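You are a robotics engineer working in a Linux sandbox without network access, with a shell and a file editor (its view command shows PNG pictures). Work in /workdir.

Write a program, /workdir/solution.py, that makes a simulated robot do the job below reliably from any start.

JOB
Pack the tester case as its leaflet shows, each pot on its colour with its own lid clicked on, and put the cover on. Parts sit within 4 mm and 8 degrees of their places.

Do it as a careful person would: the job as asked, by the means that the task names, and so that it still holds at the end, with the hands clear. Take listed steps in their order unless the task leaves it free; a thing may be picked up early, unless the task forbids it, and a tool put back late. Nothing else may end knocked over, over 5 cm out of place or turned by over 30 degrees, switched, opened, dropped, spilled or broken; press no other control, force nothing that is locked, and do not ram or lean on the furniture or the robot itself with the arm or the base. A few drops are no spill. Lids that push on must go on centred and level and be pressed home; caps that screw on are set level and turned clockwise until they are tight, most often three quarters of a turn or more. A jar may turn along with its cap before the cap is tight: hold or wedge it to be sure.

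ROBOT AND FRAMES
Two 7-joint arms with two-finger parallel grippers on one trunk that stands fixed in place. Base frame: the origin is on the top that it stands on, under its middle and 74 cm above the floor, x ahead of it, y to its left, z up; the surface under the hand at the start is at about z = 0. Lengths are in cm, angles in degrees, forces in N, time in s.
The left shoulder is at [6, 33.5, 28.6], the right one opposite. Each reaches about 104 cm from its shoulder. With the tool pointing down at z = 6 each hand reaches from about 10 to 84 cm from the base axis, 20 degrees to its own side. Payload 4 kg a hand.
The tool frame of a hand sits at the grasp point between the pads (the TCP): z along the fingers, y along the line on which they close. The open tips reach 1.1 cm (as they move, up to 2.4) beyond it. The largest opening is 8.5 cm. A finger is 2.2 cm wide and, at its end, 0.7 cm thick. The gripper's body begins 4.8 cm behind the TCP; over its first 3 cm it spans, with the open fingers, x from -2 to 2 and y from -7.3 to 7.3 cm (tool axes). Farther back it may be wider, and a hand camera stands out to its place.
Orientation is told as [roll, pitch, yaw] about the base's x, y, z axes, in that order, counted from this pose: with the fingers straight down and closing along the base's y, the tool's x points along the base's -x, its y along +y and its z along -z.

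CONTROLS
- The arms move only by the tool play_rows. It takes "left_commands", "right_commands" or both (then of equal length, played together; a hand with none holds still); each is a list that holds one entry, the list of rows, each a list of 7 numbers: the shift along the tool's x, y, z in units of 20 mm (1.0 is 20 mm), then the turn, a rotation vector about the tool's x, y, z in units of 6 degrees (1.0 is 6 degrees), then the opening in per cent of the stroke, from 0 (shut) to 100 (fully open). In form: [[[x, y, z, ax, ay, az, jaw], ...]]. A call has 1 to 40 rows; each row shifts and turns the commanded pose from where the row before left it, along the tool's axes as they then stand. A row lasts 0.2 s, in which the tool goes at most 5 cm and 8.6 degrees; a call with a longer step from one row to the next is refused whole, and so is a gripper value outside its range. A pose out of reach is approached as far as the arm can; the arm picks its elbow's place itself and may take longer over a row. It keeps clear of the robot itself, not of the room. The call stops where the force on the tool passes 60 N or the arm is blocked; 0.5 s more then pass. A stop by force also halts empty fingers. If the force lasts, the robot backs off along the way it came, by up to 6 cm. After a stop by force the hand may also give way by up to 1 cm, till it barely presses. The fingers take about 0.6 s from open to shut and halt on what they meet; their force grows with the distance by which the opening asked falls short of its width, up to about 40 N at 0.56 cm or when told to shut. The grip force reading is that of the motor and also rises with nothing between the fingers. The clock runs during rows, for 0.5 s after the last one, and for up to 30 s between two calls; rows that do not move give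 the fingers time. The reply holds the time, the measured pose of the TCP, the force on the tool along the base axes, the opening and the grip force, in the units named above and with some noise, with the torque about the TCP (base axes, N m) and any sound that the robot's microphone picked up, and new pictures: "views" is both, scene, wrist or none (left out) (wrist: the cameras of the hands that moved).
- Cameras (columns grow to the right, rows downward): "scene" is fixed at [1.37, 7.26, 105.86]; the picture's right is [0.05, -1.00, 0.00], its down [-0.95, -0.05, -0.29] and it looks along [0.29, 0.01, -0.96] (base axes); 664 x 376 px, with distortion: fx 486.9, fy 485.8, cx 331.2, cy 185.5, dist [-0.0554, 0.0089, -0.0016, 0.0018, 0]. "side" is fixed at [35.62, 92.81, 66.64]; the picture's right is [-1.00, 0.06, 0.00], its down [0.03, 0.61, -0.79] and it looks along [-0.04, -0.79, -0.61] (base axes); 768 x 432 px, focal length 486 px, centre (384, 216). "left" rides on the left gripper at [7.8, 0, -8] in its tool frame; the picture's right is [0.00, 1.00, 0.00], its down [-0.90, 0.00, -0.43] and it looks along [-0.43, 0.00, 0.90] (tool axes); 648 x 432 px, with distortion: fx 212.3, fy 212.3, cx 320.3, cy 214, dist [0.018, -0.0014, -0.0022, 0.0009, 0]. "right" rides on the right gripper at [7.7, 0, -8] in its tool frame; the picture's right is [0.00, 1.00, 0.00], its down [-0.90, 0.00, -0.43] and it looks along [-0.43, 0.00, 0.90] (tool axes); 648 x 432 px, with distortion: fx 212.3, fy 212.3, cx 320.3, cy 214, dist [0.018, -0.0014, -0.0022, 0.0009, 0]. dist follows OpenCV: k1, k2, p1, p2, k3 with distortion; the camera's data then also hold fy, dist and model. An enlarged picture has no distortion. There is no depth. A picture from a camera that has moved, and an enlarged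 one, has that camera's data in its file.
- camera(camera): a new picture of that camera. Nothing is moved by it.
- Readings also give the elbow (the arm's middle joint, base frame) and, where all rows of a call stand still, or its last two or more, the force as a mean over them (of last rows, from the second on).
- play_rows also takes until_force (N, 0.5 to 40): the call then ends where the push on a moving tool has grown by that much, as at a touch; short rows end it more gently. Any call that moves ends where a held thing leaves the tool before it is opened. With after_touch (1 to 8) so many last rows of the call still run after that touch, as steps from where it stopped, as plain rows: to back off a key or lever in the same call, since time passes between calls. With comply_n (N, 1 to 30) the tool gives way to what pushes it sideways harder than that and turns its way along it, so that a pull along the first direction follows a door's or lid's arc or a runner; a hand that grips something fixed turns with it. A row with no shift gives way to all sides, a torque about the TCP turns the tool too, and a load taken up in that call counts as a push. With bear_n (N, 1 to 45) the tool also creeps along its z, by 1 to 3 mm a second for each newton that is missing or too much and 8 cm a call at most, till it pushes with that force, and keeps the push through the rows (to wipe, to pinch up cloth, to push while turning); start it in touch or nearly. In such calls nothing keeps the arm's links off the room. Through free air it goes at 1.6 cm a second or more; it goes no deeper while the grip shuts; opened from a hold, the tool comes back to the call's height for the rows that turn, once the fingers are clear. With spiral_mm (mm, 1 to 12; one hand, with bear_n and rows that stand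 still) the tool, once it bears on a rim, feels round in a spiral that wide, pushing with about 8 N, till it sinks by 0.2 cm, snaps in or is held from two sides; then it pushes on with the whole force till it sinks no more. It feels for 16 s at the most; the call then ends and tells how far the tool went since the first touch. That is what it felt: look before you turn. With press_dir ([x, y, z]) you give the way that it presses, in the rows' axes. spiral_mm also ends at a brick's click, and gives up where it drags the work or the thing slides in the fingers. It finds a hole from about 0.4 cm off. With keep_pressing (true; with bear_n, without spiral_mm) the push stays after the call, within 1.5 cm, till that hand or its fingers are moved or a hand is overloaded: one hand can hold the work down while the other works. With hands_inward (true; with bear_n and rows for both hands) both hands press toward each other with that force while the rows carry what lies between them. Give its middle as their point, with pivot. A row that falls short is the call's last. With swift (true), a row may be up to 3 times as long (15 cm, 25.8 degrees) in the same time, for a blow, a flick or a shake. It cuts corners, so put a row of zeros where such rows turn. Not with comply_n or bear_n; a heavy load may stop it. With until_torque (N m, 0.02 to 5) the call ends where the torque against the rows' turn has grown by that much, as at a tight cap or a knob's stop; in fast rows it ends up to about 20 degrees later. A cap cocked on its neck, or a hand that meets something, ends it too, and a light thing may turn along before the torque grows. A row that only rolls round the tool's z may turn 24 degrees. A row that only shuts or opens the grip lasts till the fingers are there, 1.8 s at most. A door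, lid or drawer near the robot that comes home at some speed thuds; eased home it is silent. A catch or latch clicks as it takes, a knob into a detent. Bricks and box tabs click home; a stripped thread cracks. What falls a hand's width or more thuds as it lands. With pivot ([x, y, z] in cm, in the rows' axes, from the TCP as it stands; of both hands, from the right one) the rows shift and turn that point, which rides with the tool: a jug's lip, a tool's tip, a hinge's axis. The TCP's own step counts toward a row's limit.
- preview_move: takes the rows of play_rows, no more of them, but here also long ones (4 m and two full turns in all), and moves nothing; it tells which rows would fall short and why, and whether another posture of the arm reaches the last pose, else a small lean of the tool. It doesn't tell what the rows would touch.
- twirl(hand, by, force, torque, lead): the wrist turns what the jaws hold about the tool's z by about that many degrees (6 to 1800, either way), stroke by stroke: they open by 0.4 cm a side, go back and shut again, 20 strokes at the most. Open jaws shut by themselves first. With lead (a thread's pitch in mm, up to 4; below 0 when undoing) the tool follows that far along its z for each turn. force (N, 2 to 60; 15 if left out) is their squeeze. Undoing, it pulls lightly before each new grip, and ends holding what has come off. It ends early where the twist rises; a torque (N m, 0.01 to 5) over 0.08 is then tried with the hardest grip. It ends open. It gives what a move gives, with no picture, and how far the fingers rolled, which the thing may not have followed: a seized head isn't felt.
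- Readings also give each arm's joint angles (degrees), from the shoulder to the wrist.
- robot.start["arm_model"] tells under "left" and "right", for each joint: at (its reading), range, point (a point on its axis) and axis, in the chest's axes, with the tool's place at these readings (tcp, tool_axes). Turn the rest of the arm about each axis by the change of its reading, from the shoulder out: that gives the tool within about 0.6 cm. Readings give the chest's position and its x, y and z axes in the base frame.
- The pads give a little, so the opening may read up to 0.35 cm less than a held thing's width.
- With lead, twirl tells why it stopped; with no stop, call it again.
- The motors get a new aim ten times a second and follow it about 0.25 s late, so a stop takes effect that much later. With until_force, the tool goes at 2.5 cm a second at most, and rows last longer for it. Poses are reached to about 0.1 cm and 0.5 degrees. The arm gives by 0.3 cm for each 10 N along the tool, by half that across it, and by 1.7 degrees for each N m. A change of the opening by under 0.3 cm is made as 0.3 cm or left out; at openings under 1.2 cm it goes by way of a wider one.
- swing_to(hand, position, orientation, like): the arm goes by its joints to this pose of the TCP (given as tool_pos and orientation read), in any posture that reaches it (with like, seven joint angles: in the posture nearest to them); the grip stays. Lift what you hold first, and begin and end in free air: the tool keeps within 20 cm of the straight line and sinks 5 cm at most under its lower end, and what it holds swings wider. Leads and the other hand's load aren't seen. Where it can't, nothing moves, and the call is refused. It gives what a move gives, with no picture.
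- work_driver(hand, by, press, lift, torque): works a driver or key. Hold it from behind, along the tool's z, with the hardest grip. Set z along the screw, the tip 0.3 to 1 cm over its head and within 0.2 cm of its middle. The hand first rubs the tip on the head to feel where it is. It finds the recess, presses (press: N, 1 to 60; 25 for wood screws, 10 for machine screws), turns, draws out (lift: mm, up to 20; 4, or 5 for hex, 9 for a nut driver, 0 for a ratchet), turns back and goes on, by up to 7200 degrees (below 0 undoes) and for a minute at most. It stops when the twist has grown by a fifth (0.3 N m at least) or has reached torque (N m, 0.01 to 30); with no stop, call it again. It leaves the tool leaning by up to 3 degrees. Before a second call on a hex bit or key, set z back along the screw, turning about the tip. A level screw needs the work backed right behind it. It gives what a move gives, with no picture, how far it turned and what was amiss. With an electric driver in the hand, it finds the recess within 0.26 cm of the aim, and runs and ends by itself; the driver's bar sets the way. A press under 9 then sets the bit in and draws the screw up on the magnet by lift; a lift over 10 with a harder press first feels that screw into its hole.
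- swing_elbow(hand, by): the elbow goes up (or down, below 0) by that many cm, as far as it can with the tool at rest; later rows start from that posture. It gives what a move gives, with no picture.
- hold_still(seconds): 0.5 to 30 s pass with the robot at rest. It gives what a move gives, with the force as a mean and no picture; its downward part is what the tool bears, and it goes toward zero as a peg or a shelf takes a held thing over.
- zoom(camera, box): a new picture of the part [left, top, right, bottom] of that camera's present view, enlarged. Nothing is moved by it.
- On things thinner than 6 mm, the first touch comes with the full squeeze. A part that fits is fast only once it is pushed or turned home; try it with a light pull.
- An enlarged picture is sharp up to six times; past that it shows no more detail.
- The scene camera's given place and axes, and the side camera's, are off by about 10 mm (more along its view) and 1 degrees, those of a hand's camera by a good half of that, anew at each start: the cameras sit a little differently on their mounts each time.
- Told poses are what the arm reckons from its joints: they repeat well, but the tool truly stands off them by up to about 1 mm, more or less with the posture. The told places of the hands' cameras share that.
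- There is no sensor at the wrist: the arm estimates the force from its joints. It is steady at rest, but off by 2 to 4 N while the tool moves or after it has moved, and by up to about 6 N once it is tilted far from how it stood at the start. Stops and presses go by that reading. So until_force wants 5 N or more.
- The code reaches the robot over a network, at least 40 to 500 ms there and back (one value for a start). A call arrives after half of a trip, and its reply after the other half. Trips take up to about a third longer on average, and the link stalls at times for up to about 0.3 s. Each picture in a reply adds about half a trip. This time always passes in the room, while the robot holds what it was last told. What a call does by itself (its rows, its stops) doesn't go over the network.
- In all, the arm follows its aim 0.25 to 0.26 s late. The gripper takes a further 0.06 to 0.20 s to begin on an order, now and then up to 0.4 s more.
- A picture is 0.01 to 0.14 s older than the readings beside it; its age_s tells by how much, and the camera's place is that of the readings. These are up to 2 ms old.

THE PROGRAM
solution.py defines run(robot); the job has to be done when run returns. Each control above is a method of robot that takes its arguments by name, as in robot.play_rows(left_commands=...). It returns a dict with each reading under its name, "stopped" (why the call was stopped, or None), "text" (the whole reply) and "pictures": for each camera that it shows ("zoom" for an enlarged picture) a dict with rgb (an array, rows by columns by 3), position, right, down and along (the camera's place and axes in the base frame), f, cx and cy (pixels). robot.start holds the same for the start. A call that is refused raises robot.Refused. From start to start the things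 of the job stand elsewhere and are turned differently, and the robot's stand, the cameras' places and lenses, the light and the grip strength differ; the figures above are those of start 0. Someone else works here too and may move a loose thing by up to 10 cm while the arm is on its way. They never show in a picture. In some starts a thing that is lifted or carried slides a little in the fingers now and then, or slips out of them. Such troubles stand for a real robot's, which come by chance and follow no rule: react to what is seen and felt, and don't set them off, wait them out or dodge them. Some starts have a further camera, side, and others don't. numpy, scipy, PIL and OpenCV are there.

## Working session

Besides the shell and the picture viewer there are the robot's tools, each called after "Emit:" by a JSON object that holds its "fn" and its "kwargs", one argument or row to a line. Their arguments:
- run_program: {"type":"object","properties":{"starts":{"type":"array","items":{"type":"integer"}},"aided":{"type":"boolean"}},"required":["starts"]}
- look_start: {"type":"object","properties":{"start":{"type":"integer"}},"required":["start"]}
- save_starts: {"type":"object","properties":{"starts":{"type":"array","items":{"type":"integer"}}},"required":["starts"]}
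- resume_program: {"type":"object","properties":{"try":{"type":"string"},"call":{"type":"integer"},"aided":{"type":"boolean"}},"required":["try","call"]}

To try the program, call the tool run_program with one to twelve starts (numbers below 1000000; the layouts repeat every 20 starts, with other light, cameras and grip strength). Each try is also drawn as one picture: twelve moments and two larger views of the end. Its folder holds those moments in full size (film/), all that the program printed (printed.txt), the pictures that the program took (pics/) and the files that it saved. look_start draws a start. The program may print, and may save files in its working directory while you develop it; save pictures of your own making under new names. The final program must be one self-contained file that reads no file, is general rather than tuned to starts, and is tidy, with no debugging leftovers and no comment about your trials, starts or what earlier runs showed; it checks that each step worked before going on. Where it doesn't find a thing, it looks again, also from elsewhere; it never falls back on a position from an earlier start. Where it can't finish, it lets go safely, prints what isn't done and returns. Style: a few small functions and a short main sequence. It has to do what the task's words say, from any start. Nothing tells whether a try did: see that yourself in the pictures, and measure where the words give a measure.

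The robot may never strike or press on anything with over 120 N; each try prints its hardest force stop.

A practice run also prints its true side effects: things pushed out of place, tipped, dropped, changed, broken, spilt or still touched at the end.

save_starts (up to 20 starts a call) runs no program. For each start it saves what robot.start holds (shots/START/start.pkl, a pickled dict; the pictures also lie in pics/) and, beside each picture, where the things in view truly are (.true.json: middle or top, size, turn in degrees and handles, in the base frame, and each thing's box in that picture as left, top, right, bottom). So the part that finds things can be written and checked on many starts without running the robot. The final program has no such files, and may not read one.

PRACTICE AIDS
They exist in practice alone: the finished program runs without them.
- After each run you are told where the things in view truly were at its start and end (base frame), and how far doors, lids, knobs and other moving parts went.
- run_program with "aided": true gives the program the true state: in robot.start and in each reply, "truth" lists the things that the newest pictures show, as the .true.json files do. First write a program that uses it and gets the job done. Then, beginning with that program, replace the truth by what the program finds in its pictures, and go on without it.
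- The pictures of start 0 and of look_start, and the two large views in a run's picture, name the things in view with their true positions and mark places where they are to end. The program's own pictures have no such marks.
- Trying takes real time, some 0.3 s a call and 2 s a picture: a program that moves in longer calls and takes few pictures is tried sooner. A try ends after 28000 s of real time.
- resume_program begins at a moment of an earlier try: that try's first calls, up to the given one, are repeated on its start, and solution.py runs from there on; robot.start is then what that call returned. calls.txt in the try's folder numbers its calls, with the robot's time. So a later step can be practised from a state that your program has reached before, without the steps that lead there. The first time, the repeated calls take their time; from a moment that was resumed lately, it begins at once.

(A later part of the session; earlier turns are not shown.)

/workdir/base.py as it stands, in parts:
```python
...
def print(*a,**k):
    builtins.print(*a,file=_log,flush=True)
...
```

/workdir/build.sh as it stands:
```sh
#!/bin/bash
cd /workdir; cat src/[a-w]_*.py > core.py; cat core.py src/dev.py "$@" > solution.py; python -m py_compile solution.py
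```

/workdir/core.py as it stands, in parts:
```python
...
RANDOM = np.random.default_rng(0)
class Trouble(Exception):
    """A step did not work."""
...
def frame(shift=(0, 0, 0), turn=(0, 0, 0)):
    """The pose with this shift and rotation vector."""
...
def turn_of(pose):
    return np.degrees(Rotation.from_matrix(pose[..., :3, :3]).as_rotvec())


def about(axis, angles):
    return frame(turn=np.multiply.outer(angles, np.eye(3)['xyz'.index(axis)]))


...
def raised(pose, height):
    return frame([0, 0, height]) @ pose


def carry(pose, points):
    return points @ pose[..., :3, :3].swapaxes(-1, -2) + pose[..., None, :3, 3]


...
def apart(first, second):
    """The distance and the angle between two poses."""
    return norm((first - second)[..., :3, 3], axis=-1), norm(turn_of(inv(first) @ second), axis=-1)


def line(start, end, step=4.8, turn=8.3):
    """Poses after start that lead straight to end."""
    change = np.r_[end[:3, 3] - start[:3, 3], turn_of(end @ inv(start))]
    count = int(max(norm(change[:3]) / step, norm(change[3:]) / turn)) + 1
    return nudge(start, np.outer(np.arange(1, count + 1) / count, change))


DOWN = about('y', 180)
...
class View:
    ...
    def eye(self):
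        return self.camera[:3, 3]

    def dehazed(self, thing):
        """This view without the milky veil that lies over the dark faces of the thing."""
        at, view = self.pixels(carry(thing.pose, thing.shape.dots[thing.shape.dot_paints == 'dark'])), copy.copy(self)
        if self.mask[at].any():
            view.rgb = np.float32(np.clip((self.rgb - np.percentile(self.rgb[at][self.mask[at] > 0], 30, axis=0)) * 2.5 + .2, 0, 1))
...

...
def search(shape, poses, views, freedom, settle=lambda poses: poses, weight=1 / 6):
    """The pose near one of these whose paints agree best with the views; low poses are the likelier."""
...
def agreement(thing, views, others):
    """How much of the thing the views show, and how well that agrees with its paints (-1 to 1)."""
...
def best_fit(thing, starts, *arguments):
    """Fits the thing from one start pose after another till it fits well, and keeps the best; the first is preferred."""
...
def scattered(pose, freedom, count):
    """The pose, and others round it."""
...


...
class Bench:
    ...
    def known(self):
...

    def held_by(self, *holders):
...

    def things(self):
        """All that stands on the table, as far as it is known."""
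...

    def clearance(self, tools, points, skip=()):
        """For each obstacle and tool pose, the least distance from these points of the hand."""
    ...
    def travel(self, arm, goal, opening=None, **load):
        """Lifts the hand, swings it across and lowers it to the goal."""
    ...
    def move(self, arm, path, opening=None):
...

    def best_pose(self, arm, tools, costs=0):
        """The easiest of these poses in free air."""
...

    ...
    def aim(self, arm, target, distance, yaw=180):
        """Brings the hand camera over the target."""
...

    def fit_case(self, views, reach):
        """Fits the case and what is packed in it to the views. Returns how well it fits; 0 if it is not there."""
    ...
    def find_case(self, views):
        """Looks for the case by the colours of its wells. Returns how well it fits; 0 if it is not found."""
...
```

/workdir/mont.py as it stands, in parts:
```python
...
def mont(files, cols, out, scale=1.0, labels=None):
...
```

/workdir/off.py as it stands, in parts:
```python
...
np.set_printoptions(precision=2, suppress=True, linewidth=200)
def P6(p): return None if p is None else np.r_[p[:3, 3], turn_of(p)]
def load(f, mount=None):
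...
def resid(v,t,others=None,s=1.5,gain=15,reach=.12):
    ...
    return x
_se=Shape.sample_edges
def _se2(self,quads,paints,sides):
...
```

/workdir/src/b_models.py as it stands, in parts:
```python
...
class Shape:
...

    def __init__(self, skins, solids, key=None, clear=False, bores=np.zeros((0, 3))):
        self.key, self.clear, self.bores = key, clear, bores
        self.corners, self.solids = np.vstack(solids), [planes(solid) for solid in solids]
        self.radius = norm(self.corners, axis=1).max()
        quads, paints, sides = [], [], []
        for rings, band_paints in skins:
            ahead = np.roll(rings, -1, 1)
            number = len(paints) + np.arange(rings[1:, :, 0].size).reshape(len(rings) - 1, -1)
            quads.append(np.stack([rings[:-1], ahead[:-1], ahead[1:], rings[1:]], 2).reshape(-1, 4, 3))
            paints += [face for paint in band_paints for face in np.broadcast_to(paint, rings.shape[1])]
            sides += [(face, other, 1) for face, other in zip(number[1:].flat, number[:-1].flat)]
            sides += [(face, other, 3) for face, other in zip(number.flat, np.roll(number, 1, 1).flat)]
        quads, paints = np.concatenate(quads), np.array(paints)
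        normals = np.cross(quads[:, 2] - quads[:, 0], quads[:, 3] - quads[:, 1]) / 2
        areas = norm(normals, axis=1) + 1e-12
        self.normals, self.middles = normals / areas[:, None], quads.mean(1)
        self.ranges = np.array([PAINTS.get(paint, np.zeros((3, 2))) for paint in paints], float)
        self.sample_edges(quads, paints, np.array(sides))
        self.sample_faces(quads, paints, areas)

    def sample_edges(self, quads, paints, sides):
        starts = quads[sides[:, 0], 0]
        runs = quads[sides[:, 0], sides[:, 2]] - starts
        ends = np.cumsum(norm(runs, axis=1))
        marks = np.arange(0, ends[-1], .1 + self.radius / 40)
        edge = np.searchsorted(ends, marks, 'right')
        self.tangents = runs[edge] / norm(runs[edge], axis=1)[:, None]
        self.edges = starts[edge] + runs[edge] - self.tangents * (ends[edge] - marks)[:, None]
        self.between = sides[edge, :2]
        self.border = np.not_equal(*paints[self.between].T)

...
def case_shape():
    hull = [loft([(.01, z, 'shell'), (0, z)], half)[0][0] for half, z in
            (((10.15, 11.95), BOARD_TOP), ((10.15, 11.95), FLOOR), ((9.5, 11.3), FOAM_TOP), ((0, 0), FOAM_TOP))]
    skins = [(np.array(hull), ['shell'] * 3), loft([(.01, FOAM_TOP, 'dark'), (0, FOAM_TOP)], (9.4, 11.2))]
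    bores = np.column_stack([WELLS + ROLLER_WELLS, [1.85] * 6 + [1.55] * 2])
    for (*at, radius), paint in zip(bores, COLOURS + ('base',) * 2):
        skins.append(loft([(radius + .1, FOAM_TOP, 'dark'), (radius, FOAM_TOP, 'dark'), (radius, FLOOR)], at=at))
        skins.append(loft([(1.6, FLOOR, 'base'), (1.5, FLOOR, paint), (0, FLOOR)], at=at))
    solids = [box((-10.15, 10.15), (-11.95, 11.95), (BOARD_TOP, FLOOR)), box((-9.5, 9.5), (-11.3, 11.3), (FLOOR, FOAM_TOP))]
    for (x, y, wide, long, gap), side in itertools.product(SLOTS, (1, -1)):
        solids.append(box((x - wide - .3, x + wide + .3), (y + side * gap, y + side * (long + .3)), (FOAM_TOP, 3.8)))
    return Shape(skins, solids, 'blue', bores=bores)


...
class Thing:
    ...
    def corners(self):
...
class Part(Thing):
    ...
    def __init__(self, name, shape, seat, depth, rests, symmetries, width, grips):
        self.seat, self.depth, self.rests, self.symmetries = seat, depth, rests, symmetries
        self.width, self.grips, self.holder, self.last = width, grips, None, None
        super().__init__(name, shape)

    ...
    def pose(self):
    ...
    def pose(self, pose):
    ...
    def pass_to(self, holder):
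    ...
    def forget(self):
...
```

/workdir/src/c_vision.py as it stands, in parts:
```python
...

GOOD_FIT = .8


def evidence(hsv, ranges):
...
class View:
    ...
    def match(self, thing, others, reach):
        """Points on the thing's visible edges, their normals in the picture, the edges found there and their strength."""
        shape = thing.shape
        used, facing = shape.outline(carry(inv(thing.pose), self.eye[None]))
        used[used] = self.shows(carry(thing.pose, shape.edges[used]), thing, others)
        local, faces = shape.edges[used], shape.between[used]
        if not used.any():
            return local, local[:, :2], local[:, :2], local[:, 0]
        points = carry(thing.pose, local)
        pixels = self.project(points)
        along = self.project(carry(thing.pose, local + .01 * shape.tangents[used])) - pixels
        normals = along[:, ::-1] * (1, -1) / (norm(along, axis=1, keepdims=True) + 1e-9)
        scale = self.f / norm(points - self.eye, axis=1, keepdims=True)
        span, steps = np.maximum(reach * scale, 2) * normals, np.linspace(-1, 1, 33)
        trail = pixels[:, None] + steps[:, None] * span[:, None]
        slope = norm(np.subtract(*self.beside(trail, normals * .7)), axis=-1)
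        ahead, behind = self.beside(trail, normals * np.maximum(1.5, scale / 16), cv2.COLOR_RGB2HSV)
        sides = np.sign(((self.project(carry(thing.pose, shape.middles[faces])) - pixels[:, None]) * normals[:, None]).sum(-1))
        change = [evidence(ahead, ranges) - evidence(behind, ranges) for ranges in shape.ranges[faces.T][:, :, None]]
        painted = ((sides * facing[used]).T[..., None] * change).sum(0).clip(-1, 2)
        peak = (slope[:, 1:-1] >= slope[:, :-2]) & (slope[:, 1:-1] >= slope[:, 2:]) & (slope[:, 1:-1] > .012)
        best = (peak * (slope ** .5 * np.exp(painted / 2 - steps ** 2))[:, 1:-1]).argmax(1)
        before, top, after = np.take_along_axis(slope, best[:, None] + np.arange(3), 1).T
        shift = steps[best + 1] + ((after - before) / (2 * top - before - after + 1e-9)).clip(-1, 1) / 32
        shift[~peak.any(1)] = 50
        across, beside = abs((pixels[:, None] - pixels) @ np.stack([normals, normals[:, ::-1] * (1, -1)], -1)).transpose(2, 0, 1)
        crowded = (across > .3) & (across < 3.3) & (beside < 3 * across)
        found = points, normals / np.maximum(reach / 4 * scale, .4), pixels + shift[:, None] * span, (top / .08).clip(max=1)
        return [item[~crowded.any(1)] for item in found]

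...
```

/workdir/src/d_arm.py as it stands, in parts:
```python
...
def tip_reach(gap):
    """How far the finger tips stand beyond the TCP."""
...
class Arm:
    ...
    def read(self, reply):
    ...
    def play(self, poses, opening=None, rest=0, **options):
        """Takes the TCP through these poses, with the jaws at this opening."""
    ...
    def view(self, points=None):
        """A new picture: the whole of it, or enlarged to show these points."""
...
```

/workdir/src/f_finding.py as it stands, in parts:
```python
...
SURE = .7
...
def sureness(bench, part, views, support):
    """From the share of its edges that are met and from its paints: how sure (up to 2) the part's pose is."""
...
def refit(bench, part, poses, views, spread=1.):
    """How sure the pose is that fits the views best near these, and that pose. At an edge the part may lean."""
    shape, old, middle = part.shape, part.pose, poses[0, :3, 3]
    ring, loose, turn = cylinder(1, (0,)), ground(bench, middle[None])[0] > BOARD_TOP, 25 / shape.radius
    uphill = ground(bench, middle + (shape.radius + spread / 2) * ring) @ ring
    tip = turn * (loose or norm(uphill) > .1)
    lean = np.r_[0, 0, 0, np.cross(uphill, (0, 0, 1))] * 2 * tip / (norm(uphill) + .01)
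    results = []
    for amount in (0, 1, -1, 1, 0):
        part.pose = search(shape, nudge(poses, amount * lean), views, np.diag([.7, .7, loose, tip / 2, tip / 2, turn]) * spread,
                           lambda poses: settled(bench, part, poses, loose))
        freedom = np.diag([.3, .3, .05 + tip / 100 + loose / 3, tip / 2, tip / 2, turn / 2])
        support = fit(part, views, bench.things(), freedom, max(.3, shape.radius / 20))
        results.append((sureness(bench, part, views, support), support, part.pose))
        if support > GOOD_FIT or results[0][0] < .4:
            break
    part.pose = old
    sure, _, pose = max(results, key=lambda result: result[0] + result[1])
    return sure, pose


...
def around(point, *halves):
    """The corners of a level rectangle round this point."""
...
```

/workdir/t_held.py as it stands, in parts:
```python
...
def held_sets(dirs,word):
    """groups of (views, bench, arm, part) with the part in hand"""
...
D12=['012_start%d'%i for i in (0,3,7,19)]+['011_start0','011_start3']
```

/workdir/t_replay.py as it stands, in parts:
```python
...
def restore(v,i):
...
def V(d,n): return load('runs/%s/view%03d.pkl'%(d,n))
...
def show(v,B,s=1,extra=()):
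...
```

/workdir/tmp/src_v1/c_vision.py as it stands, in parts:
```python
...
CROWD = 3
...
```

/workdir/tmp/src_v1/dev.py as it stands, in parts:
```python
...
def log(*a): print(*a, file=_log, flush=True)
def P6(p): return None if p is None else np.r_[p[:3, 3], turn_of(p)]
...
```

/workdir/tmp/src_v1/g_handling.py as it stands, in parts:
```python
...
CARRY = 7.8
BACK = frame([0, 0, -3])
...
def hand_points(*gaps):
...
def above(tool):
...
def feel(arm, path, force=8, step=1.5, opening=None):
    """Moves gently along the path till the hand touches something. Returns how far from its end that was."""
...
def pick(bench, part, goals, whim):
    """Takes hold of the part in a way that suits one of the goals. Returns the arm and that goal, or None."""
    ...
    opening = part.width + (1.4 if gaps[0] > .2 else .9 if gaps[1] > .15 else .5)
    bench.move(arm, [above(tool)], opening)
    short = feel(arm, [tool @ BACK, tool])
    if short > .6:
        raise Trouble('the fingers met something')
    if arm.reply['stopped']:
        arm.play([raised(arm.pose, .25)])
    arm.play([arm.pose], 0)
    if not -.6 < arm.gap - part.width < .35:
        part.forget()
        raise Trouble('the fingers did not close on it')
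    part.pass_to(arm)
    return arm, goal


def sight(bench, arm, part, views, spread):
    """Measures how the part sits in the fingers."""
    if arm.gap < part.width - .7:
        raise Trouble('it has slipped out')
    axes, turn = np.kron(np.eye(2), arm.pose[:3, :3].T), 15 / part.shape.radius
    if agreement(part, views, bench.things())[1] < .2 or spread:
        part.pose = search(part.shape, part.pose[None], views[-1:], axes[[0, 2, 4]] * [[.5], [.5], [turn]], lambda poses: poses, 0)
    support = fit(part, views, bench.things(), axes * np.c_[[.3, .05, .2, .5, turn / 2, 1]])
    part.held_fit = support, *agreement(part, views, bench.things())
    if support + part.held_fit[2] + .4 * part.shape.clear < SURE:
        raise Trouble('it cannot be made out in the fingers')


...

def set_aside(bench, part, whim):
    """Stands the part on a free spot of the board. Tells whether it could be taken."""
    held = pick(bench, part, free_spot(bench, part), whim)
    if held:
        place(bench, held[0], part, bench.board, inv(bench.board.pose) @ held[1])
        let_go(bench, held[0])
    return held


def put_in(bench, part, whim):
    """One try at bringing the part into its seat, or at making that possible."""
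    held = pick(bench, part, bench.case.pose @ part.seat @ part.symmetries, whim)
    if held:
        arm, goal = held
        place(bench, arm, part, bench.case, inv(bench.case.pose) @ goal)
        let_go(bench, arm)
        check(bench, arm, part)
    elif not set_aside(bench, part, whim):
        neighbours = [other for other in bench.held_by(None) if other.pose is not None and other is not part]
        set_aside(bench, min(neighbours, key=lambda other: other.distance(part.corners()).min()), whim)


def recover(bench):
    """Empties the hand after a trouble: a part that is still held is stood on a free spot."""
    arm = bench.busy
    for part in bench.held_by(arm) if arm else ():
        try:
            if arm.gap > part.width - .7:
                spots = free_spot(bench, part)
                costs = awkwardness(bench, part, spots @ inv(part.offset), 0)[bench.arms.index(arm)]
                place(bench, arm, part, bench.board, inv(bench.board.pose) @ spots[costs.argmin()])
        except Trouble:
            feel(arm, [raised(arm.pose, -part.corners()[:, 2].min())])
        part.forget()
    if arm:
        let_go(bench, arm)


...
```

View /workdir/tmp/a.png

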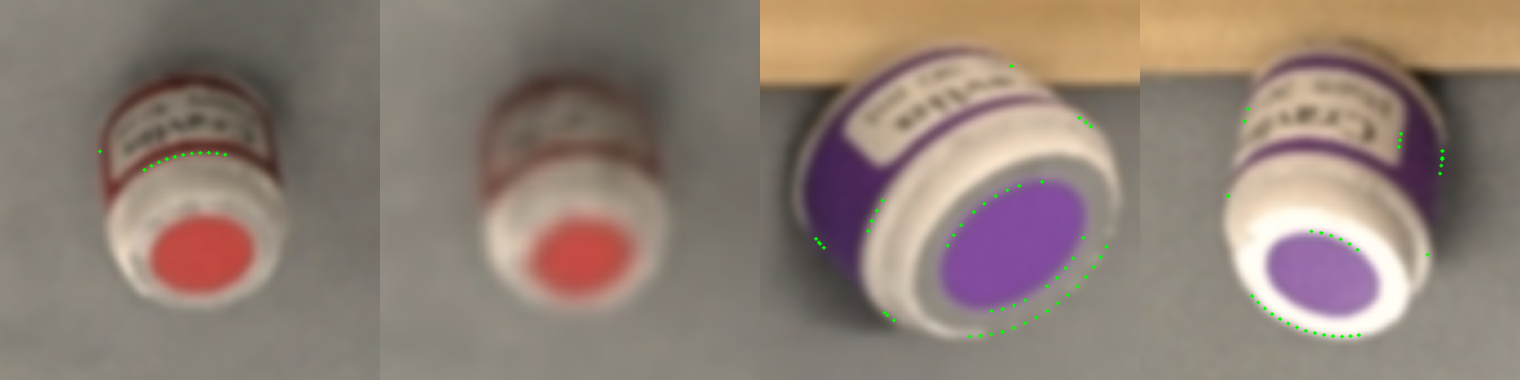

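```bash
cd /workdir && python - <<'E'
def sub(f,a,b):
    s=open(f).read(); assert s.count(a)==1,(f,a,s.count(a)); open(f,'w').write(s.replace(a,b))
sub('src/c_vision.py',"crowded = (across > .3) & (across < 3.3) & (beside < 3 * across)","crowded = (across > .5) & (across < CROWD) & (beside < .6 * shape.spacing * scale)")
sub('src/c_vision.py',"GOOD_FIT = .8\n","GOOD_FIT = .8\nCROWD = 2.5\n")
sub('src/b_models.py',"marks = np.arange(0, ends[-1], .1 + self.radius / 40)","marks = np.arange(0, ends[-1], self.spacing)")
sub('src/b_models.py',"        self.radius = norm(self.corners, axis=1).max()\n","        self.radius = norm(self.corners, axis=1).max()\n        self.spacing = .1 + self.radius / 40\n")
E
./build.sh; python tmp/s6.py
```

```text
{'name': 'red tester', 'centre': [6.6, -22.5, 2.0], 'size': [3.6, 3.6, 4.0], 'yaw': 99.0, 'tilt': 0, 'foot_top_z': [0.0, 4.0]}
   refit [  6.79 -22.63   2.  ] 0 score 0.29 -> 1.29 [  6.62 -22.46   2.  ] 0 0.12s
   refit [  6.46 -22.36   2.  ] 0 score 0.27 -> 1.21 [  6.62 -22.45   2.  ] 0 0.12s
   refit [ 44.01 -27.17   2.7 ] 90 score 0.23 -> 0.49 [ 44.22 -28.13   1.91] 96 0.51s
   refit [  6.19 -22.35   1.8 ] 90 score 0.17 -> 0.76 [  6.27 -22.2    1.79] 90 0.56s
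   refit [  5.15 -24.11   2.  ] 180 score 0.16 -> 0.58 [  3.98 -23.72   2.  ] 180 0.57s
   refit [48.14 47.93  2.9 ] 0 score 0.15 -> 0.59 [48.38 48.09  2.9 ] 0 0.55s
   refit [  7.28 -18.99   2.  ] 180 score 0.13 -> 0.42 [  6.17 -19.43   2.  ] 180 0.58s
   refit [  7.59 -19.14   2.  ] 180 score 0.13 -> 0.43 [  6.2  -19.35   2.  ] 180 0.57s
[[1.23 1.19 1.27 1.07 1.08 1.11 1.1  1.1  1.09 1.12 1.1  1.16]
 [0.9  0.85 0.91 0.73 0.77 0.81 0.88 0.85 0.85 0.84 0.85 0.89]
 [0.29 0.33 0.34 0.33 0.3  0.27 0.25 0.23 0.23 0.25 0.24 0.25]]
[  6.64 -22.45   2.    -0.02  -0.74  60.91] 0.7058752995855113
{'name': 'purple tester', 'centre': [19.0, -8.2, 2.4], 'size': [3.6, 3.6, 4.0], 'yaw': 97.0, 'tilt': 20, 'foot_top_z': [-0.1, 5.0]}
   refit [ 48.56 -16.57   2.9 ] 0 score 0.53 -> 1.3 [ 48.44 -16.64   2.94] 0 0.48s
   refit [ 48.34 -16.51   2.7 ] 90 score 0.40 -> 0.92 [ 48.54 -16.53   2.68] 90 0.49s
   refit [ 48.6  -15.86   2.9 ] 0 score 0.39 -> 1.32 [ 48.44 -16.64   2.94] 0 0.47s
   refit [18.01 -8.39  2.  ] 0 score 0.36 -> 1.02 [18.46 -8.12  2.22] 5 0.61s
   refit [47.91 35.75  2.9 ] 0 score 0.26 -> 0.77 [47.82 36.08  2.91] 0 0.46s
   refit [ 48.39 -16.72   2.9 ] 180 score 0.19 -> 1.06 [ 48.43 -16.65   2.89] 180 0.10s
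   refit [48.24 36.12  2.9 ] 0 score 0.17 -> 0.72 [47.82 36.32  2.91] 0 0.38s
   refit [ 47.81 -16.08   2.7 ] 90 score 0.16 -> 0.9 [ 48.5  -16.53   2.68] 90 0.48s
[[1.11 1.14 1.21 1.12 1.08 0.99 0.97 1.02 1.08 1.09 1.03 1.05]
 [0.77 0.78 0.77 0.73 0.76 0.76 0.75 0.74 0.81 0.77 0.77 0.76]
 [0.28 0.32 0.38 0.34 0.26 0.24 0.19 0.23 0.24 0.28 0.2  0.22]]
[ 18.91  -8.24   2.41 -10.02 -16.82  57.06] 18.77428896025609
```

View /workdir/tmp/a.png

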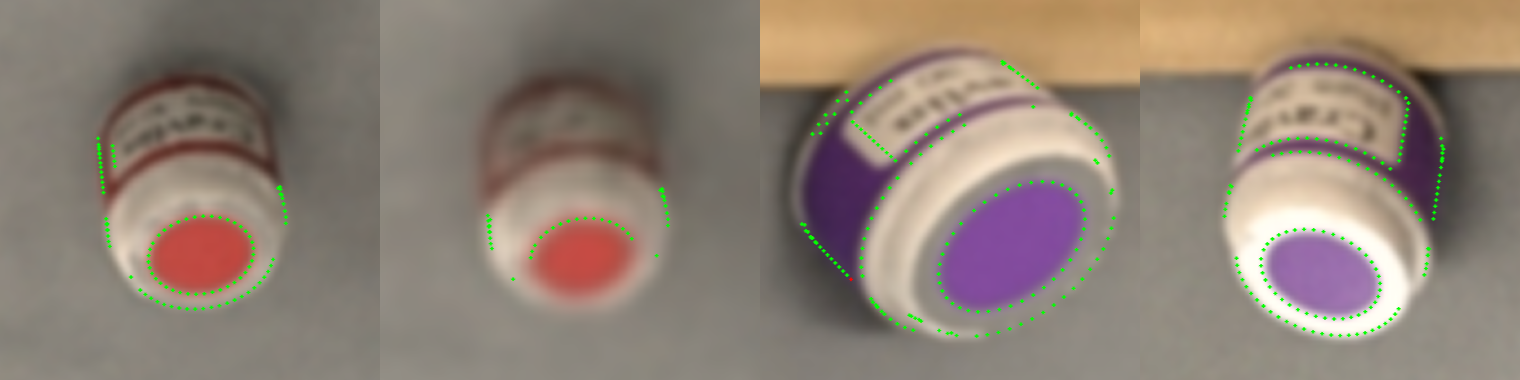

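```bash
cd /workdir && python - <<'E'
def sub(f,a,b):
    s=open(f).read(); assert s.count(a)==1,(f,a,s.count(a)); open(f,'w').write(s.replace(a,b))
def cut(f,a,b,new):
    s=open(f).read(); i=s.index(a); j=s.index(b,i) if b else len(s); open(f,'w').write(s[:i]+new+s[j:])
F='src/f_finding.py'
sub(F,"for amount in (0, 1, -1, 1, 0):","for amount in (0, 1, -1, .7, 1.3):")
sub(F,"np.diag([.7, .7, loose, tip / 2, tip / 2, turn]) * spread","np.diag([.7, .7, loose, tip * loose, tip * loose, turn]) * spread")
G='src/g_handling.py'
sub(G,"if not -.6 < arm.gap - part.width < .35:","if not -.6 < arm.gap - part.width < .5:")
cut(G,"def sight(","def set_aside",'''def sight(bench, arm, part, views):
    """Measures how the part sits in the fingers."""
    if arm.gap < part.width - .7:
        raise Trouble('it has slipped out')
    axes, turn = np.kron(np.eye(2), arm.pose[:3, :3].T), 20 / part.shape.radius
    slides = axes[[0, 2, 4]] * [[.4], [.4], [turn]]
    starts = list(scattered(part.pose, slides, 14))
    starts.insert(1, search(part.shape, part.pose[None], views[-1:], slides * 1.5, weight=0))
    support = best_fit(part, starts, views, bench.things(), axes * np.c_[[.3, .05, .2, .5, turn / 3, 1]])
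    part.held_fit = support, *agreement(part, views, bench.things())
    if sureness(bench, part, views, support) < SURE:
        raise Trouble('it cannot be made out in the fingers')


def place(bench, arm, part, base, goal):
    """Sets the held part down at the goal, which is given relative to the case or the board."""
    def tool(height):
        return raised(base.pose @ goal @ inv(part.offset), height)

    def measure(reach):
        views = [arm.view(), arm.view(carry(part.pose, part.shape.corners[abs(part.shape.corners).max(1) < 6.5] * 1.4))]
        sight(bench, arm, part, views)
        if base is bench.case and not (bench.fit_case(views, reach) or bench.find_case(views[:1])):
            raise Trouble('the case is not to be seen')

    high = CARRY - carry(base.pose @ goal, part.shape.corners)[:, 2].min()
    for _ in range(3):
        load = np.vstack([hand_points(part.width), carry(part.offset, part.shape.corners)])
        bench.travel(arm, tool(high), load=load, floor=CARRY)
        measure(.5)
        if apart(arm.pose, tool(high))[0] < 3:
            break
    for trial in range(4):
        if bench.clearance(tool(0)[None], hand_points(part.width + .3)).min() < -.1:
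            raise Trouble('the fingers have no room there')
        if feel(arm, [tool((arm.pose - tool(0))[2, 3]), tool(part.depth + .8)]) > .5:
            raise Trouble('something is in the way')
        measure(.3)
        aside = frame(RANDOM.normal(0, .06 * trial, 3) * (1, 1, 0))
        feel(arm, [aside @ tool(part.depth + .6), aside @ tool(-.4)], 6, .2)
        proud = (arm.pose - tool(0))[2, 3]
        log('   proud', round(proud, 2), 'hold', P6(part.offset), np.round(part.held_fit, 2), 'case', P6(bench.case.pose), np.round(bench.case_fit, 2))
        if proud < .65 * min(part.depth, .85):
            return
        bench.move(arm, [raised(arm.pose, part.depth + .8 - proud)])
    raise Trouble('it does not go in')


def let_go(bench, arm):
    """Opens the fingers a little and draws the hand back."""
    for part in bench.held_by(arm):
        part.pass_to(None)
    arm.play([arm.pose], max(arm.opening, arm.gap + .5))
    if arm.pose[2, 3] < 14:
        arm.play([arm.pose @ BACK, above(arm.pose)], rest=1)


def press_home(bench, arm, lid):
    """Presses on the middle of a lid with shut fingers. Tells whether it clicked or is as low as a shut lid."""
    top = (bench.case.pose @ lid.seat)[:3, 3] + (0, 0, .6)
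    tools = frame(top) @ about('z', np.arange(0, 360, 15)) @ DOWN @ frame([0, 0, -tip_reach(0)])
    hover = bench.best_pose(arm, raised(tools, 5), apart(arm.pose, tools)[1] / 20)
    bench.move(arm, [hover], 0)
    feel(arm, [raised(hover, -3.8), *line(raised(hover, -3.8), raised(hover, -5.3), .25)], 6)
    touch = arm.pose[2, 3] - tools[0, 2, 3]
    if touch < .6:
        arm.play([arm.pose], rest=5, bear_n=30)
    proud = arm.pose[2, 3] - tools[0, 2, 3]
    log('   pressed', round(touch, 2), round(proud, 2), arm.snaps)
    arm.play([raised(hover, 2)], rest=1)
    return arm.snaps > 0 or abs(proud) < .12


def seat_errors(bench, part):
    """How far the part is from its seat, and the angle to each of its like poses there."""
    distance, angles = apart(raised(bench.case.pose, .1) @ part.seat @ part.symmetries, part.pose)
    return distance[0], angles


def is_seated(bench, part):
    distance, angles = seat_errors(bench, part)
    return distance < .3 + .15 * part.clicks and angles.min() < (9 if len(angles) > 2 else 5)


def check(bench, arm, part):
    """Measures where a part lies that has just been put in; it is lost if it is not there."""
    views = [arm.view(around(part.pose[:3, 3], part.shape.radius + 7))]
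    bench.fit_case(views, .3)
    freedom = np.diag([.2, .2, .2, 2, 2, 2])
    support = best_fit(part, scattered(part.pose, freedom, 4), views, bench.things(), freedom, .4)
    sure = sureness(bench, part, views, support)
    log('   check', part.name, round(sure, 2), round(support, 2), P6(inv(bench.case.pose) @ part.pose), part.seat[:3, 3], np.round(bench.case_fit, 2))
    if sure < SURE:
        part.forget()


''')
cut(G,"def put_in(","def recover",'''def make_room(bench, part, whim):
    """Stands a part that no grip can bring into its seat, or else its nearest neighbour, on a free spot."""
    if not set_aside(bench, part, whim):
        neighbours = [other for other in bench.known() if other.holder is None and other is not part]
        if neighbours:
            set_aside(bench, min(neighbours, key=lambda other: other.distance(part.corners()).min()), whim)


def put_in(bench, part, whim):
    """One try at bringing the part into its seat, or at making that possible."""
    if is_seated(bench, part):
        arm = bench.arms[0] if bench.busy is None else bench.busy
        bench.aim(arm, part.pose[:3, 3], 20)
    else:
        held = pick(bench, part, bench.case.pose @ part.seat @ part.symmetries, whim)
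        if held is None:
            return make_room(bench, part, whim)
        arm, goal = held
        arm.snaps = 0
        place(bench, arm, part, bench.case, inv(bench.case.pose) @ goal)
        let_go(bench, arm)
    clicked = part.clicks and press_home(bench, arm, part)
    check(bench, arm, part)
    if part.pose is not None and is_seated(bench, part) and clicked == part.clicks:
        part.holder, part.offset = bench.case, part.seat @ part.symmetries[seat_errors(bench, part)[1].argmin()]


''')
sub('src/b_models.py',"self.width, self.grips, self.holder, self.last = width, grips, None, None","self.width, self.grips, self.holder, self.last = width, grips, None, None\n        self.clicks = name.endswith('lid')")
E
./build.sh;  (python t_survey.py 012_start7 012_start0 > tmp/o1 2>&1 & python t_survey.py 012_start19 012_start3 > tmp/o2 2>&1; wait); cat tmp/o1 tmp/o2
```

```text
012_start7 t 2 44 case [31.71 15.37 -0.06] [] []
012_start0 t 2 43 case [31.69 15.34  0.15] ['cover e0.50 tilt 3/0 sure 1.25'] []
012_start19 t 2 39 case [31.71 15.42  0.05] [] []
012_start3 t 2 44 case [31.62 10.37 -0.07] ['cover e0.50 tilt 1/0 sure 1.20', 'orange lid e0.34 tilt 14/24 sure 1.77'] []
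```

```bash
cd /workdir && python - <<'E'
def sub(f,a,b):
    s=open(f).read(); assert s.count(a)==1,(f,a,s.count(a)); open(f,'w').write(s.replace(a,b))
sub('src/g_handling.py','''    clicked = part.clicks and press_home(bench, arm, part)
    check(bench, arm, part)
    if part.pose is not None and is_seated(bench, part) and clicked == part.clicks:
        part.holder, part.offset = bench.case, part.seat @ part.symmetries[seat_errors(bench, part)[1].argmin()]
''','''    if not (part.clicks and press_home(bench, arm, part)):
        check(bench, arm, part)
        if part.clicks or part.pose is None or not is_seated(bench, part):
            return
    part.holder, part.offset = bench.case, part.seat @ part.symmetries[seat_errors(bench, part)[1].argmin()]
''')
sub('off.py',"def P6(p)","import core; core.log=lambda *a:None\ndef P6(p)")
E
./build.sh; cat > tmp/s3.py <<'E'
import sys; sys.path.insert(0,'.')
from t_held import *
ims=[]
for d,k,n,vs,B,arm,p,first in held_sets(D12[:4],''):
    if n>1 or (p.name in('brush','swatch book')and k>90): continue
    p.offset=first.copy(); t=time.time()
    try: sight(B,arm,p,vs)
    except Trouble as e: print(e)
    t=time.time()-t; dd=p.offset[:3,3]-first[:3,3]; c0=B.case.pose; cs=B.fit_case(vs,.3)
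    print(d[4:],k,p.name,np.round(p.held_fit,2),dd,'pitch %.1f'%turn_of(p.offset@inv(first))[1],'t %.1f'%t,'case',np.round(B.case_fit,2),P6(inv(c0)@B.case.pose)[[0,1,2,5]])
    if p.held_fit[0]<.75: ims.append(resid(vs[1],p,B.things(),1.2,3))
mont(ims[:4],2,'tmp/a.png')
E
python tmp/s3.py
```

```text
start0 24 red pot [ 0.91 66.34  0.67] [ 0.12  0.13 -0.01] pitch -0.3 t 0.1 case [  0.87 109.05   0.97] [-0.04  0.02  0.   -0.01]
start0 29 purple pot [ 0.9  69.23  0.57] [ 0.    0.   -0.12] pitch -0.7 t 0.1 case [  0.92 109.86   0.99] [-0.03 -0.02  0.01  0.  ]
start0 34 red lid [ 0.93 81.22  0.98] [-0.    0.13 -0.07] pitch -1.9 t 0.1 case [ 0.81 83.27  0.96] [0.   0.02 0.01 0.02]
start0 39 purple lid [ 0.83 89.27  0.97] [ 0.1   0.17 -0.05] pitch -2.3 t 0.1 case [  0.82 105.98   0.99] [0.01 0.01 0.01 0.11]
start0 44 roller [ 0.95 69.38  0.45] [ 0.04  0.04 -0.02] pitch 0.3 t 0.1 case [ 0.8  73.96  0.96] [ 0.03 -0.01 -0.06  0.09]
start0 49 roller [ 0.93 69.72  0.14] [ 0.12  0.02 -0.18] pitch 0.1 t 0.1 case [ 0.92 54.65  0.98] [ 0.   -0.01  0.02  0.02]
start0 58 swatch book [  0.97 260.67   0.84] [-0.05  0.04 -0.07] pitch 0.0 t 0.1 case [ 0.74 90.78  0.92] [-0.04 -0.03  0.08 -0.03]
start0 63 brush [ 0.91 60.93  0.65] [ 0.05  0.13 -0.09] pitch -0.5 t 0.1 case [ 0.8  36.4   0.93] [ 0.01 -0.    0.01  0.08]
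start0 68 brush [ 0.88 67.81  0.64] [-0.   -0.07 -0.09] pitch 0.5 t 0.1 case [ 0.84 38.83  1.  ] [ 0.01  0.06  0.02 -0.06]
start0 83 brush [ 0.89 68.32  0.66] [ 0.06  0.12 -0.13] pitch 0.8 t 0.1 case [ 0.86 37.44  1.  ] [ 0.03  0.01 -0.02 -0.06]
start0 104 cover [  0.6  105.39   0.39] [0.17 0.09 0.08] pitch 0.1 t 0.7 case [0. 0. 0.] [ 0.  0.  0. -0.]
start0 111 cover [ 0.65 98.85  0.39] [-0.65  0.11 -0.01] pitch -0.1 t 0.6 case [0.25 0.   0.  ] [ 0.  0.  0. -0.]
start0 118 cover [  0.81 118.67   0.25] [ 0.63 -0.02 -0.05] pitch 0.3 t 0.2 case [ 0.24  4.88 -0.57] [ 0.  0.  0. -0.]
start0 125 cover [  0.72 115.58   0.39] [-0.08  0.02  0.02] pitch -0.4 t 0.7 case [0.17 5.43 0.22] [ 0.  0.  0. -0.]
start0 132 cover [  0.81 120.91   0.38] [ 0.29 -0.01 -0.  ] pitch -0.1 t 0.1 case [0. 0. 0.] [ 0.  0.  0. -0.]
start0 139 cover [  0.83 108.35   0.35] [ 0.23  0.03 -0.08] pitch -0.6 t 0.1 case [0. 0. 0.] [ 0.  0.  0. -0.]
start0 146 cover [  0.7  106.96   0.24] [0.25 0.06 0.02] pitch -0.4 t 0.6 case [0. 0. 0.] [ 0.  0.  0. -0.]
start0 153 cover [  0.83 115.08   0.32] [ 0.34  0.07 -0.2 ] pitch -0.5 t 0.3 case [0. 0. 0.] [ 0.  0.  0. -0.]
start3 24 red pot [ 0.88 65.85  0.69] [-0.02  0.12 -0.06] pitch -0.4 t 0.1 case [  0.86 115.76   0.96] [-0.01  0.03  0.03 -0.06]
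start3 29 purple pot [ 0.4  67.54  0.44] [0.   0.11 0.08] pitch -1.2 t 0.9 case [  0.88 115.7    0.87] [ 0.04 -0.01  0.06  0.11]
start3 50 purple pot [ 0.92 71.73  0.57] [-0.03 -0.01 -0.08] pitch -0.6 t 0.1 case [ 0.86 78.05  0.97] [0.01 0.01 0.06 0.08]
start3 55 red lid [ 0.93 80.69  1.  ] [ 0.03 -0.01 -0.03] pitch 0.8 t 0.1 case [ 0.78 83.96  0.98] [-0.01  0.01  0.01  0.19]
start3 60 purple lid [ 0.85 87.9   1.  ] [-0.01 -0.08 -0.01] pitch -0.7 t 0.1 case [  0.86 107.83   0.91] [-0.01  0.    0.04  0.03]
start3 65 roller [ 0.94 68.5   0.47] [ 0.   -0.06 -0.07] pitch 0.7 t 0.1 case [ 0.78 64.84  0.96] [ 0.05  0.02 -0.    0.14]
start3 71 roller [ 0.82 71.48  0.4 ] [ 0.09  0.05 -0.02] pitch -0.0 t 0.1 case [0.49 4.26 1.  ] [ 0.06  0.08  0.06 -0.2 ]
start3 77 roller [ 0.9  67.96  0.18] [ 0.01 -0.05 -0.05] pitch 0.2 t 0.1 case [ 0.89 62.43  1.  ] [ 0.01 -0.02  0.02  0.06]
start3 92 roller [ 0.9  68.66  0.26] [-0.01 -0.04 -0.07] pitch 0.3 t 0.1 case [ 0.89 71.15  0.94] [0.03 0.02 0.03 0.04]
start7 26 red pot [ 0.92 67.56  0.54] [-0.08  0.07  0.03] pitch -0.2 t 0.1 case [  0.87 103.38   1.  ] [ 0.04  0.02  0.02 -0.05]
start7 33 purple pot [ 0.66 77.95  0.33] [-0.17 -0.02  0.12] pitch -1.1 t 1.1 case [ 0.91 80.62  0.93] [ 0.02 -0.01  0.04 -0.05]
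start7 38 red lid [ 0.92 88.62  0.97] [-0.02  0.11  0.01] pitch -0.9 t 0.1 case [ 0.86 93.39  1.  ] [ 0.01  0.01 -0.01 -0.01]
start7 43 purple lid [ 0.88 87.14  1.  ] [-0.07  0.18  0.  ] pitch -1.2 t 0.1 case [ 0.77 88.27  1.  ] [ 0.01  0.02 -0.01 -0.04]
start7 48 roller [ 0.97 68.02  0.52] [-0.07  0.13  0.04] pitch 0.7 t 0.1 case [ 0.92 72.26  0.92] [-0.02 -0.02 -0.02 -0.08]
start7 53 roller [ 0.89 70.58  0.24] [-0.02  0.11  0.06] pitch 0.4 t 0.1 case [ 0.94 70.54  0.98] [ 0.02 -0.03  0.    0.02]
start7 58 swatch book [  0.99 260.81   0.87] [ 0.06  0.03 -0.12] pitch 0.3 t 0.1 case [ 0.84 72.87  0.96] [-0.04 -0.01  0.01 -0.06]
start7 63 brush [ 0.89 55.38  0.72] [ 0.12  0.08 -0.05] pitch 0.0 t 0.1 case [ 0.83 35.02  1.  ] [-0.01  0.    0.03  0.1 ]
start7 81 brush [ 0.85 56.48  0.69] [0.08 0.15 0.01] pitch -0.1 t 0.1 case [ 0.84 38.28  1.  ] [-0.07  0.    0.02  0.1 ]
start7 86 brush [ 0.88 69.36  0.65] [-0.09  0.01 -0.09] pitch 1.3 t 0.1 case [ 0.89 54.77  0.97] [ 0.   -0.01 -0.05 -0.03]
start7 92 cover [  0.77 106.19   0.32] [-0.18  0.04 -0.13] pitch -0.1 t 0.7 case [0. 0. 0.] [ 0. -0.  0. -0.]
start7 99 cover [  0.73 118.09   0.36] [0.19 0.16 0.04] pitch -0.7 t 0.6 case [0. 0. 0.] [ 0. -0.  0. -0.]
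start7 106 cover [  0.75 114.34   0.34] [ 0.36  0.04 -0.07] pitch 0.5 t 0.8 case [ 0.17 12.21  0.14] [ 0. -0.  0. -0.]
start7 113 cover [  0.78 119.23   0.35] [ 0.08  0.   -0.09] pitch -0.2 t 0.7 case [0. 0. 0.] [ 0. -0.  0. -0.]
start7 120 cover [  0.7  124.13   0.36] [ 0.56  0.03 -0.01] pitch 0.6 t 0.8 case [0.26 8.4  0.51] [ 0. -0.  0. -0.]
start7 127 cover [  0.75 119.75   0.33] [ 0.11 -0.02 -0.02] pitch 1.0 t 0.7 case [0. 0. 0.] [ 0. -0.  0. -0.]
start7 134 cover [  0.76 118.7    0.34] [ 0.08 -0.06 -0.06] pitch 0.8 t 0.7 case [0. 0. 0.] [ 0. -0.  0. -0.]
start7 141 cover [  0.71 110.83   0.34] [-0.12 -0.04 -0.04] pitch -0.5 t 0.7 case [0. 0. 0.] [ 0. -0.  0. -0.]
start19 36 red pot [ 0.79 59.62  0.36] [-0.04  0.16  0.  ] pitch 0.5 t 0.2 case [ 0.85 56.68  0.95] [-0.02 -0.01  0.04  0.08]
start19 41 purple pot [ 0.96 52.89  0.73] [ 0.05  0.13 -0.31] pitch -1.3 t 0.1 case [ 0.9  99.41  0.98] [ 0.02 -0.04  0.01  0.12]
start19 46 red lid [ 0.81 82.05  0.98] [-0.04  0.09  0.08] pitch -3.8 t 0.1 case [ 0.82 84.96  1.  ] [ 0.04  0.02 -0.02  0.08]
```

View /workdir/tmp/a.png

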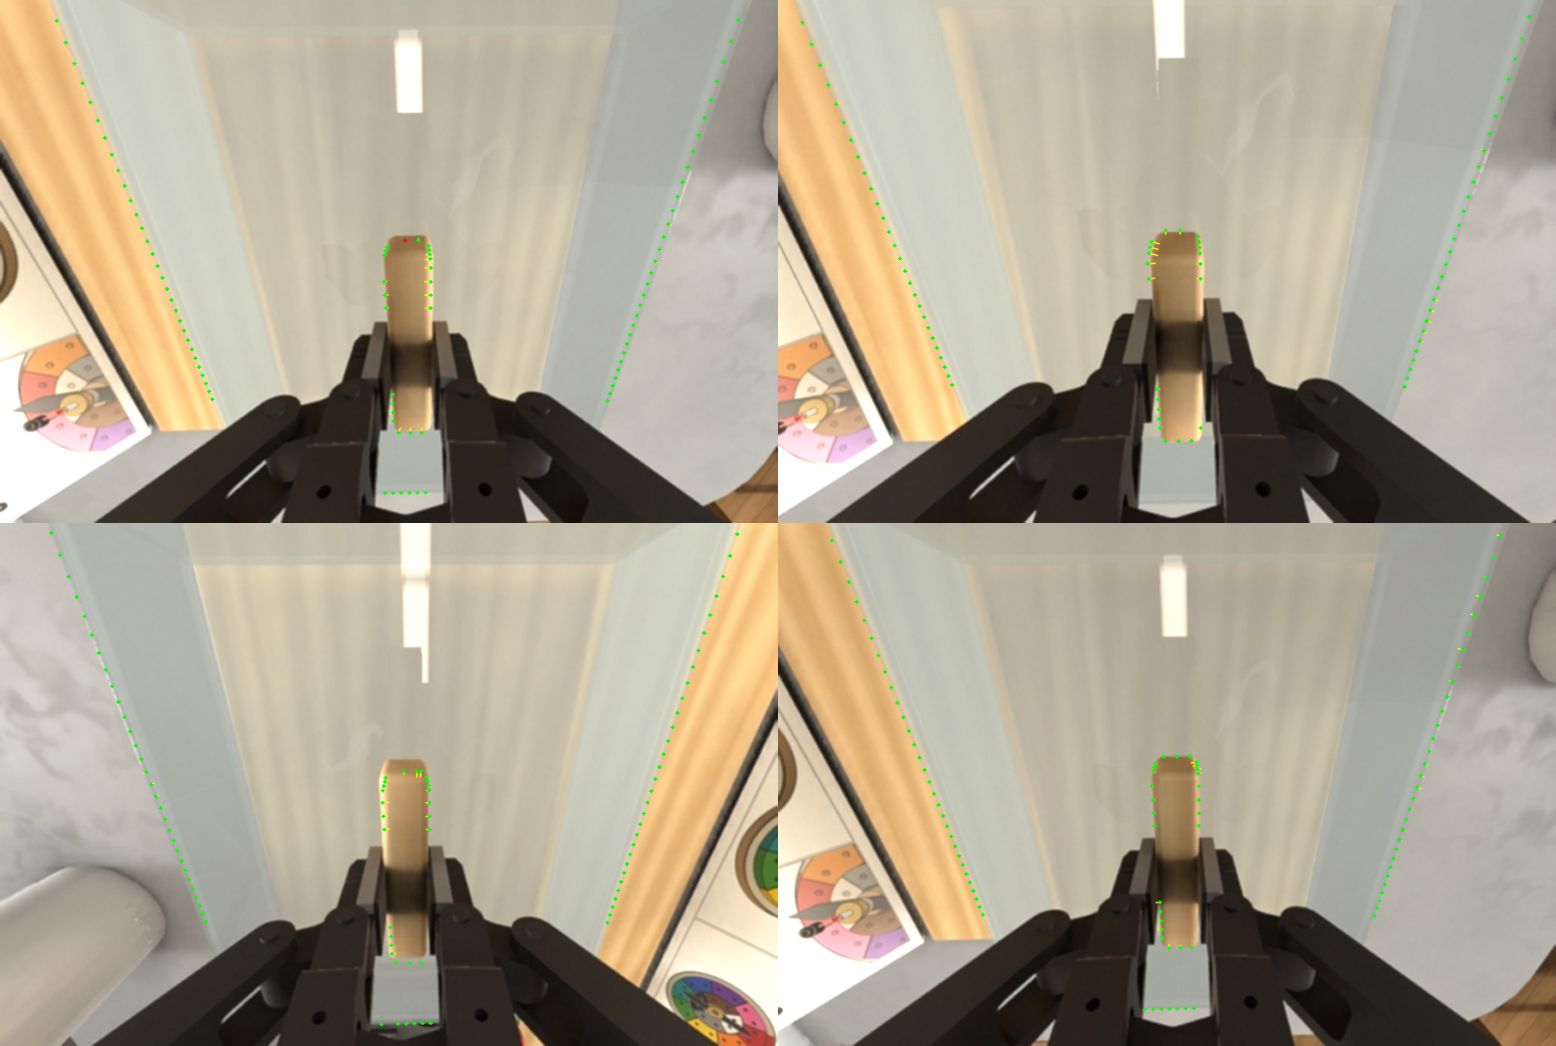

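```bash
cd /workdir && python - <<'E'
def sub(f,a,b):
    s=open(f).read(); assert s.count(a)==1,(f,a,s.count(a)); open(f,'w').write(s.replace(a,b))
M='src/b_models.py'
sub(M,"clear=False, bores=np.zeros((0, 3))):","clear=False, bores=np.zeros((0, 3)), fine=.12):")
sub(M,"self.sample_edges(quads, paints, np.array(sides))","self.sample_edges(quads, paints, np.array(sides), fine)")
sub(M,"def sample_edges(self, quads, paints, sides):","def sample_edges(self, quads, paints, sides, fine):")
sub(M,"""        ends = np.cumsum(norm(runs, axis=1))
        marks = np.arange(0, ends[-1], self.spacing)
        edge = np.searchsorted(ends, marks, 'right')
        self.tangents = runs[edge] / norm(runs[edge], axis=1)[:, None]
        self.edges = starts[edge] + runs[edge] - self.tangents * (ends[edge] - marks)[:, None]
""","""        counts = norm(runs, axis=1) / np.clip(norm(runs, axis=1) / 12, fine, self.spacing)
        marks = np.arange(counts.sum())
        edge = np.searchsorted(counts.cumsum()[:-1], marks, 'right')
        self.tangents = runs[edge] / norm(runs[edge], axis=1)[:, None]
        self.edges = starts[edge] + runs[edge] * (1 - (counts.cumsum()[edge] - marks) / counts[edge])[:, None]
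""")
sub(M,"'blue', bores=bores)","'blue', bores=bores, fine=.5)")
s=open('off.py').read(); open('off.py','w').write(s[:s.index('_se=Shape')])
E
./build.sh; cat > tmp/s3.py <<'E'
import sys; sys.path.insert(0,'.')
from t_held import *
ims=[]
for d,n,nm in (('012_start3',29,'purple pot'),('012_start7',33,'purple pot')):
    vs=[V(d,n-1),V(d,n)]; B=restore(vs[1],int(d[9:])); p=part(B,nm); sight(B,B.busy,p,vs); print(p.held_fit); ims.append(resid(vs[1],p,B.things(),1.2,3))
for d,ns in (('012_start0',(101,108,115,122)),('012_start7',(89,96,103))):
  for n in ns:
    v=V(d,n); B=restore(v,int(d[9:])); c0=B.case.pose; s=B.fit_case([v],.5); print(d,n,v.tag,round(v.f),s,np.round(B.case_fit,2),P6(B.case.pose),P6(c0))
    if n==ns[0]: ims.append(show(v.dehazed(B.case),B,1.2))
mont(ims[:4],2,'tmp/a.png')
E
python tmp/s3.py
```

```text
(np.float32(0.4346566), np.float64(67.77205740952843), np.float64(0.49810718180376035))
(np.float32(0.6524665), np.float64(78.05183207241106), np.float64(0.361381001679513))
012_start0 101 cover 212 0 [ 0.77 68.34  0.06] [31.67 15.34  0.02  0.    0.   -0.2 ] [31.67 15.34  0.02  0.    0.   -0.2 ]
012_start0 108 cover 212 0 [ 0.78 63.38  0.12] [31.67 15.34  0.02  0.    0.   -0.2 ] [31.67 15.34  0.02  0.    0.   -0.2 ]
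012_start0 115 cover 212 0 [ 0.77 65.08  0.14] [31.67 15.34  0.02  0.    0.   -0.2 ] [31.67 15.34  0.02  0.    0.   -0.2 ]
012_start0 122 cover 212 0 [ 0.78 68.4   0.1 ] [31.67 15.34  0.02  0.    0.   -0.2 ] [31.67 15.34  0.02  0.    0.   -0.2 ]
012_start7 89 cover 212 0 [ 0.78 58.96  0.01] [31.77 15.38 -0.02  0.    0.   -0.16] [31.77 15.38 -0.02  0.    0.   -0.16]
012_start7 96 cover 212 0 [ 0.81 62.18  0.11] [31.77 15.38 -0.02  0.    0.   -0.16] [31.77 15.38 -0.02  0.    0.   -0.16]
012_start7 103 cover 212 0 [ 0.81 57.51  0.07] [31.77 15.38 -0.02  0.    0.   -0.16] [31.77 15.38 -0.02  0.    0.   -0.16]
```

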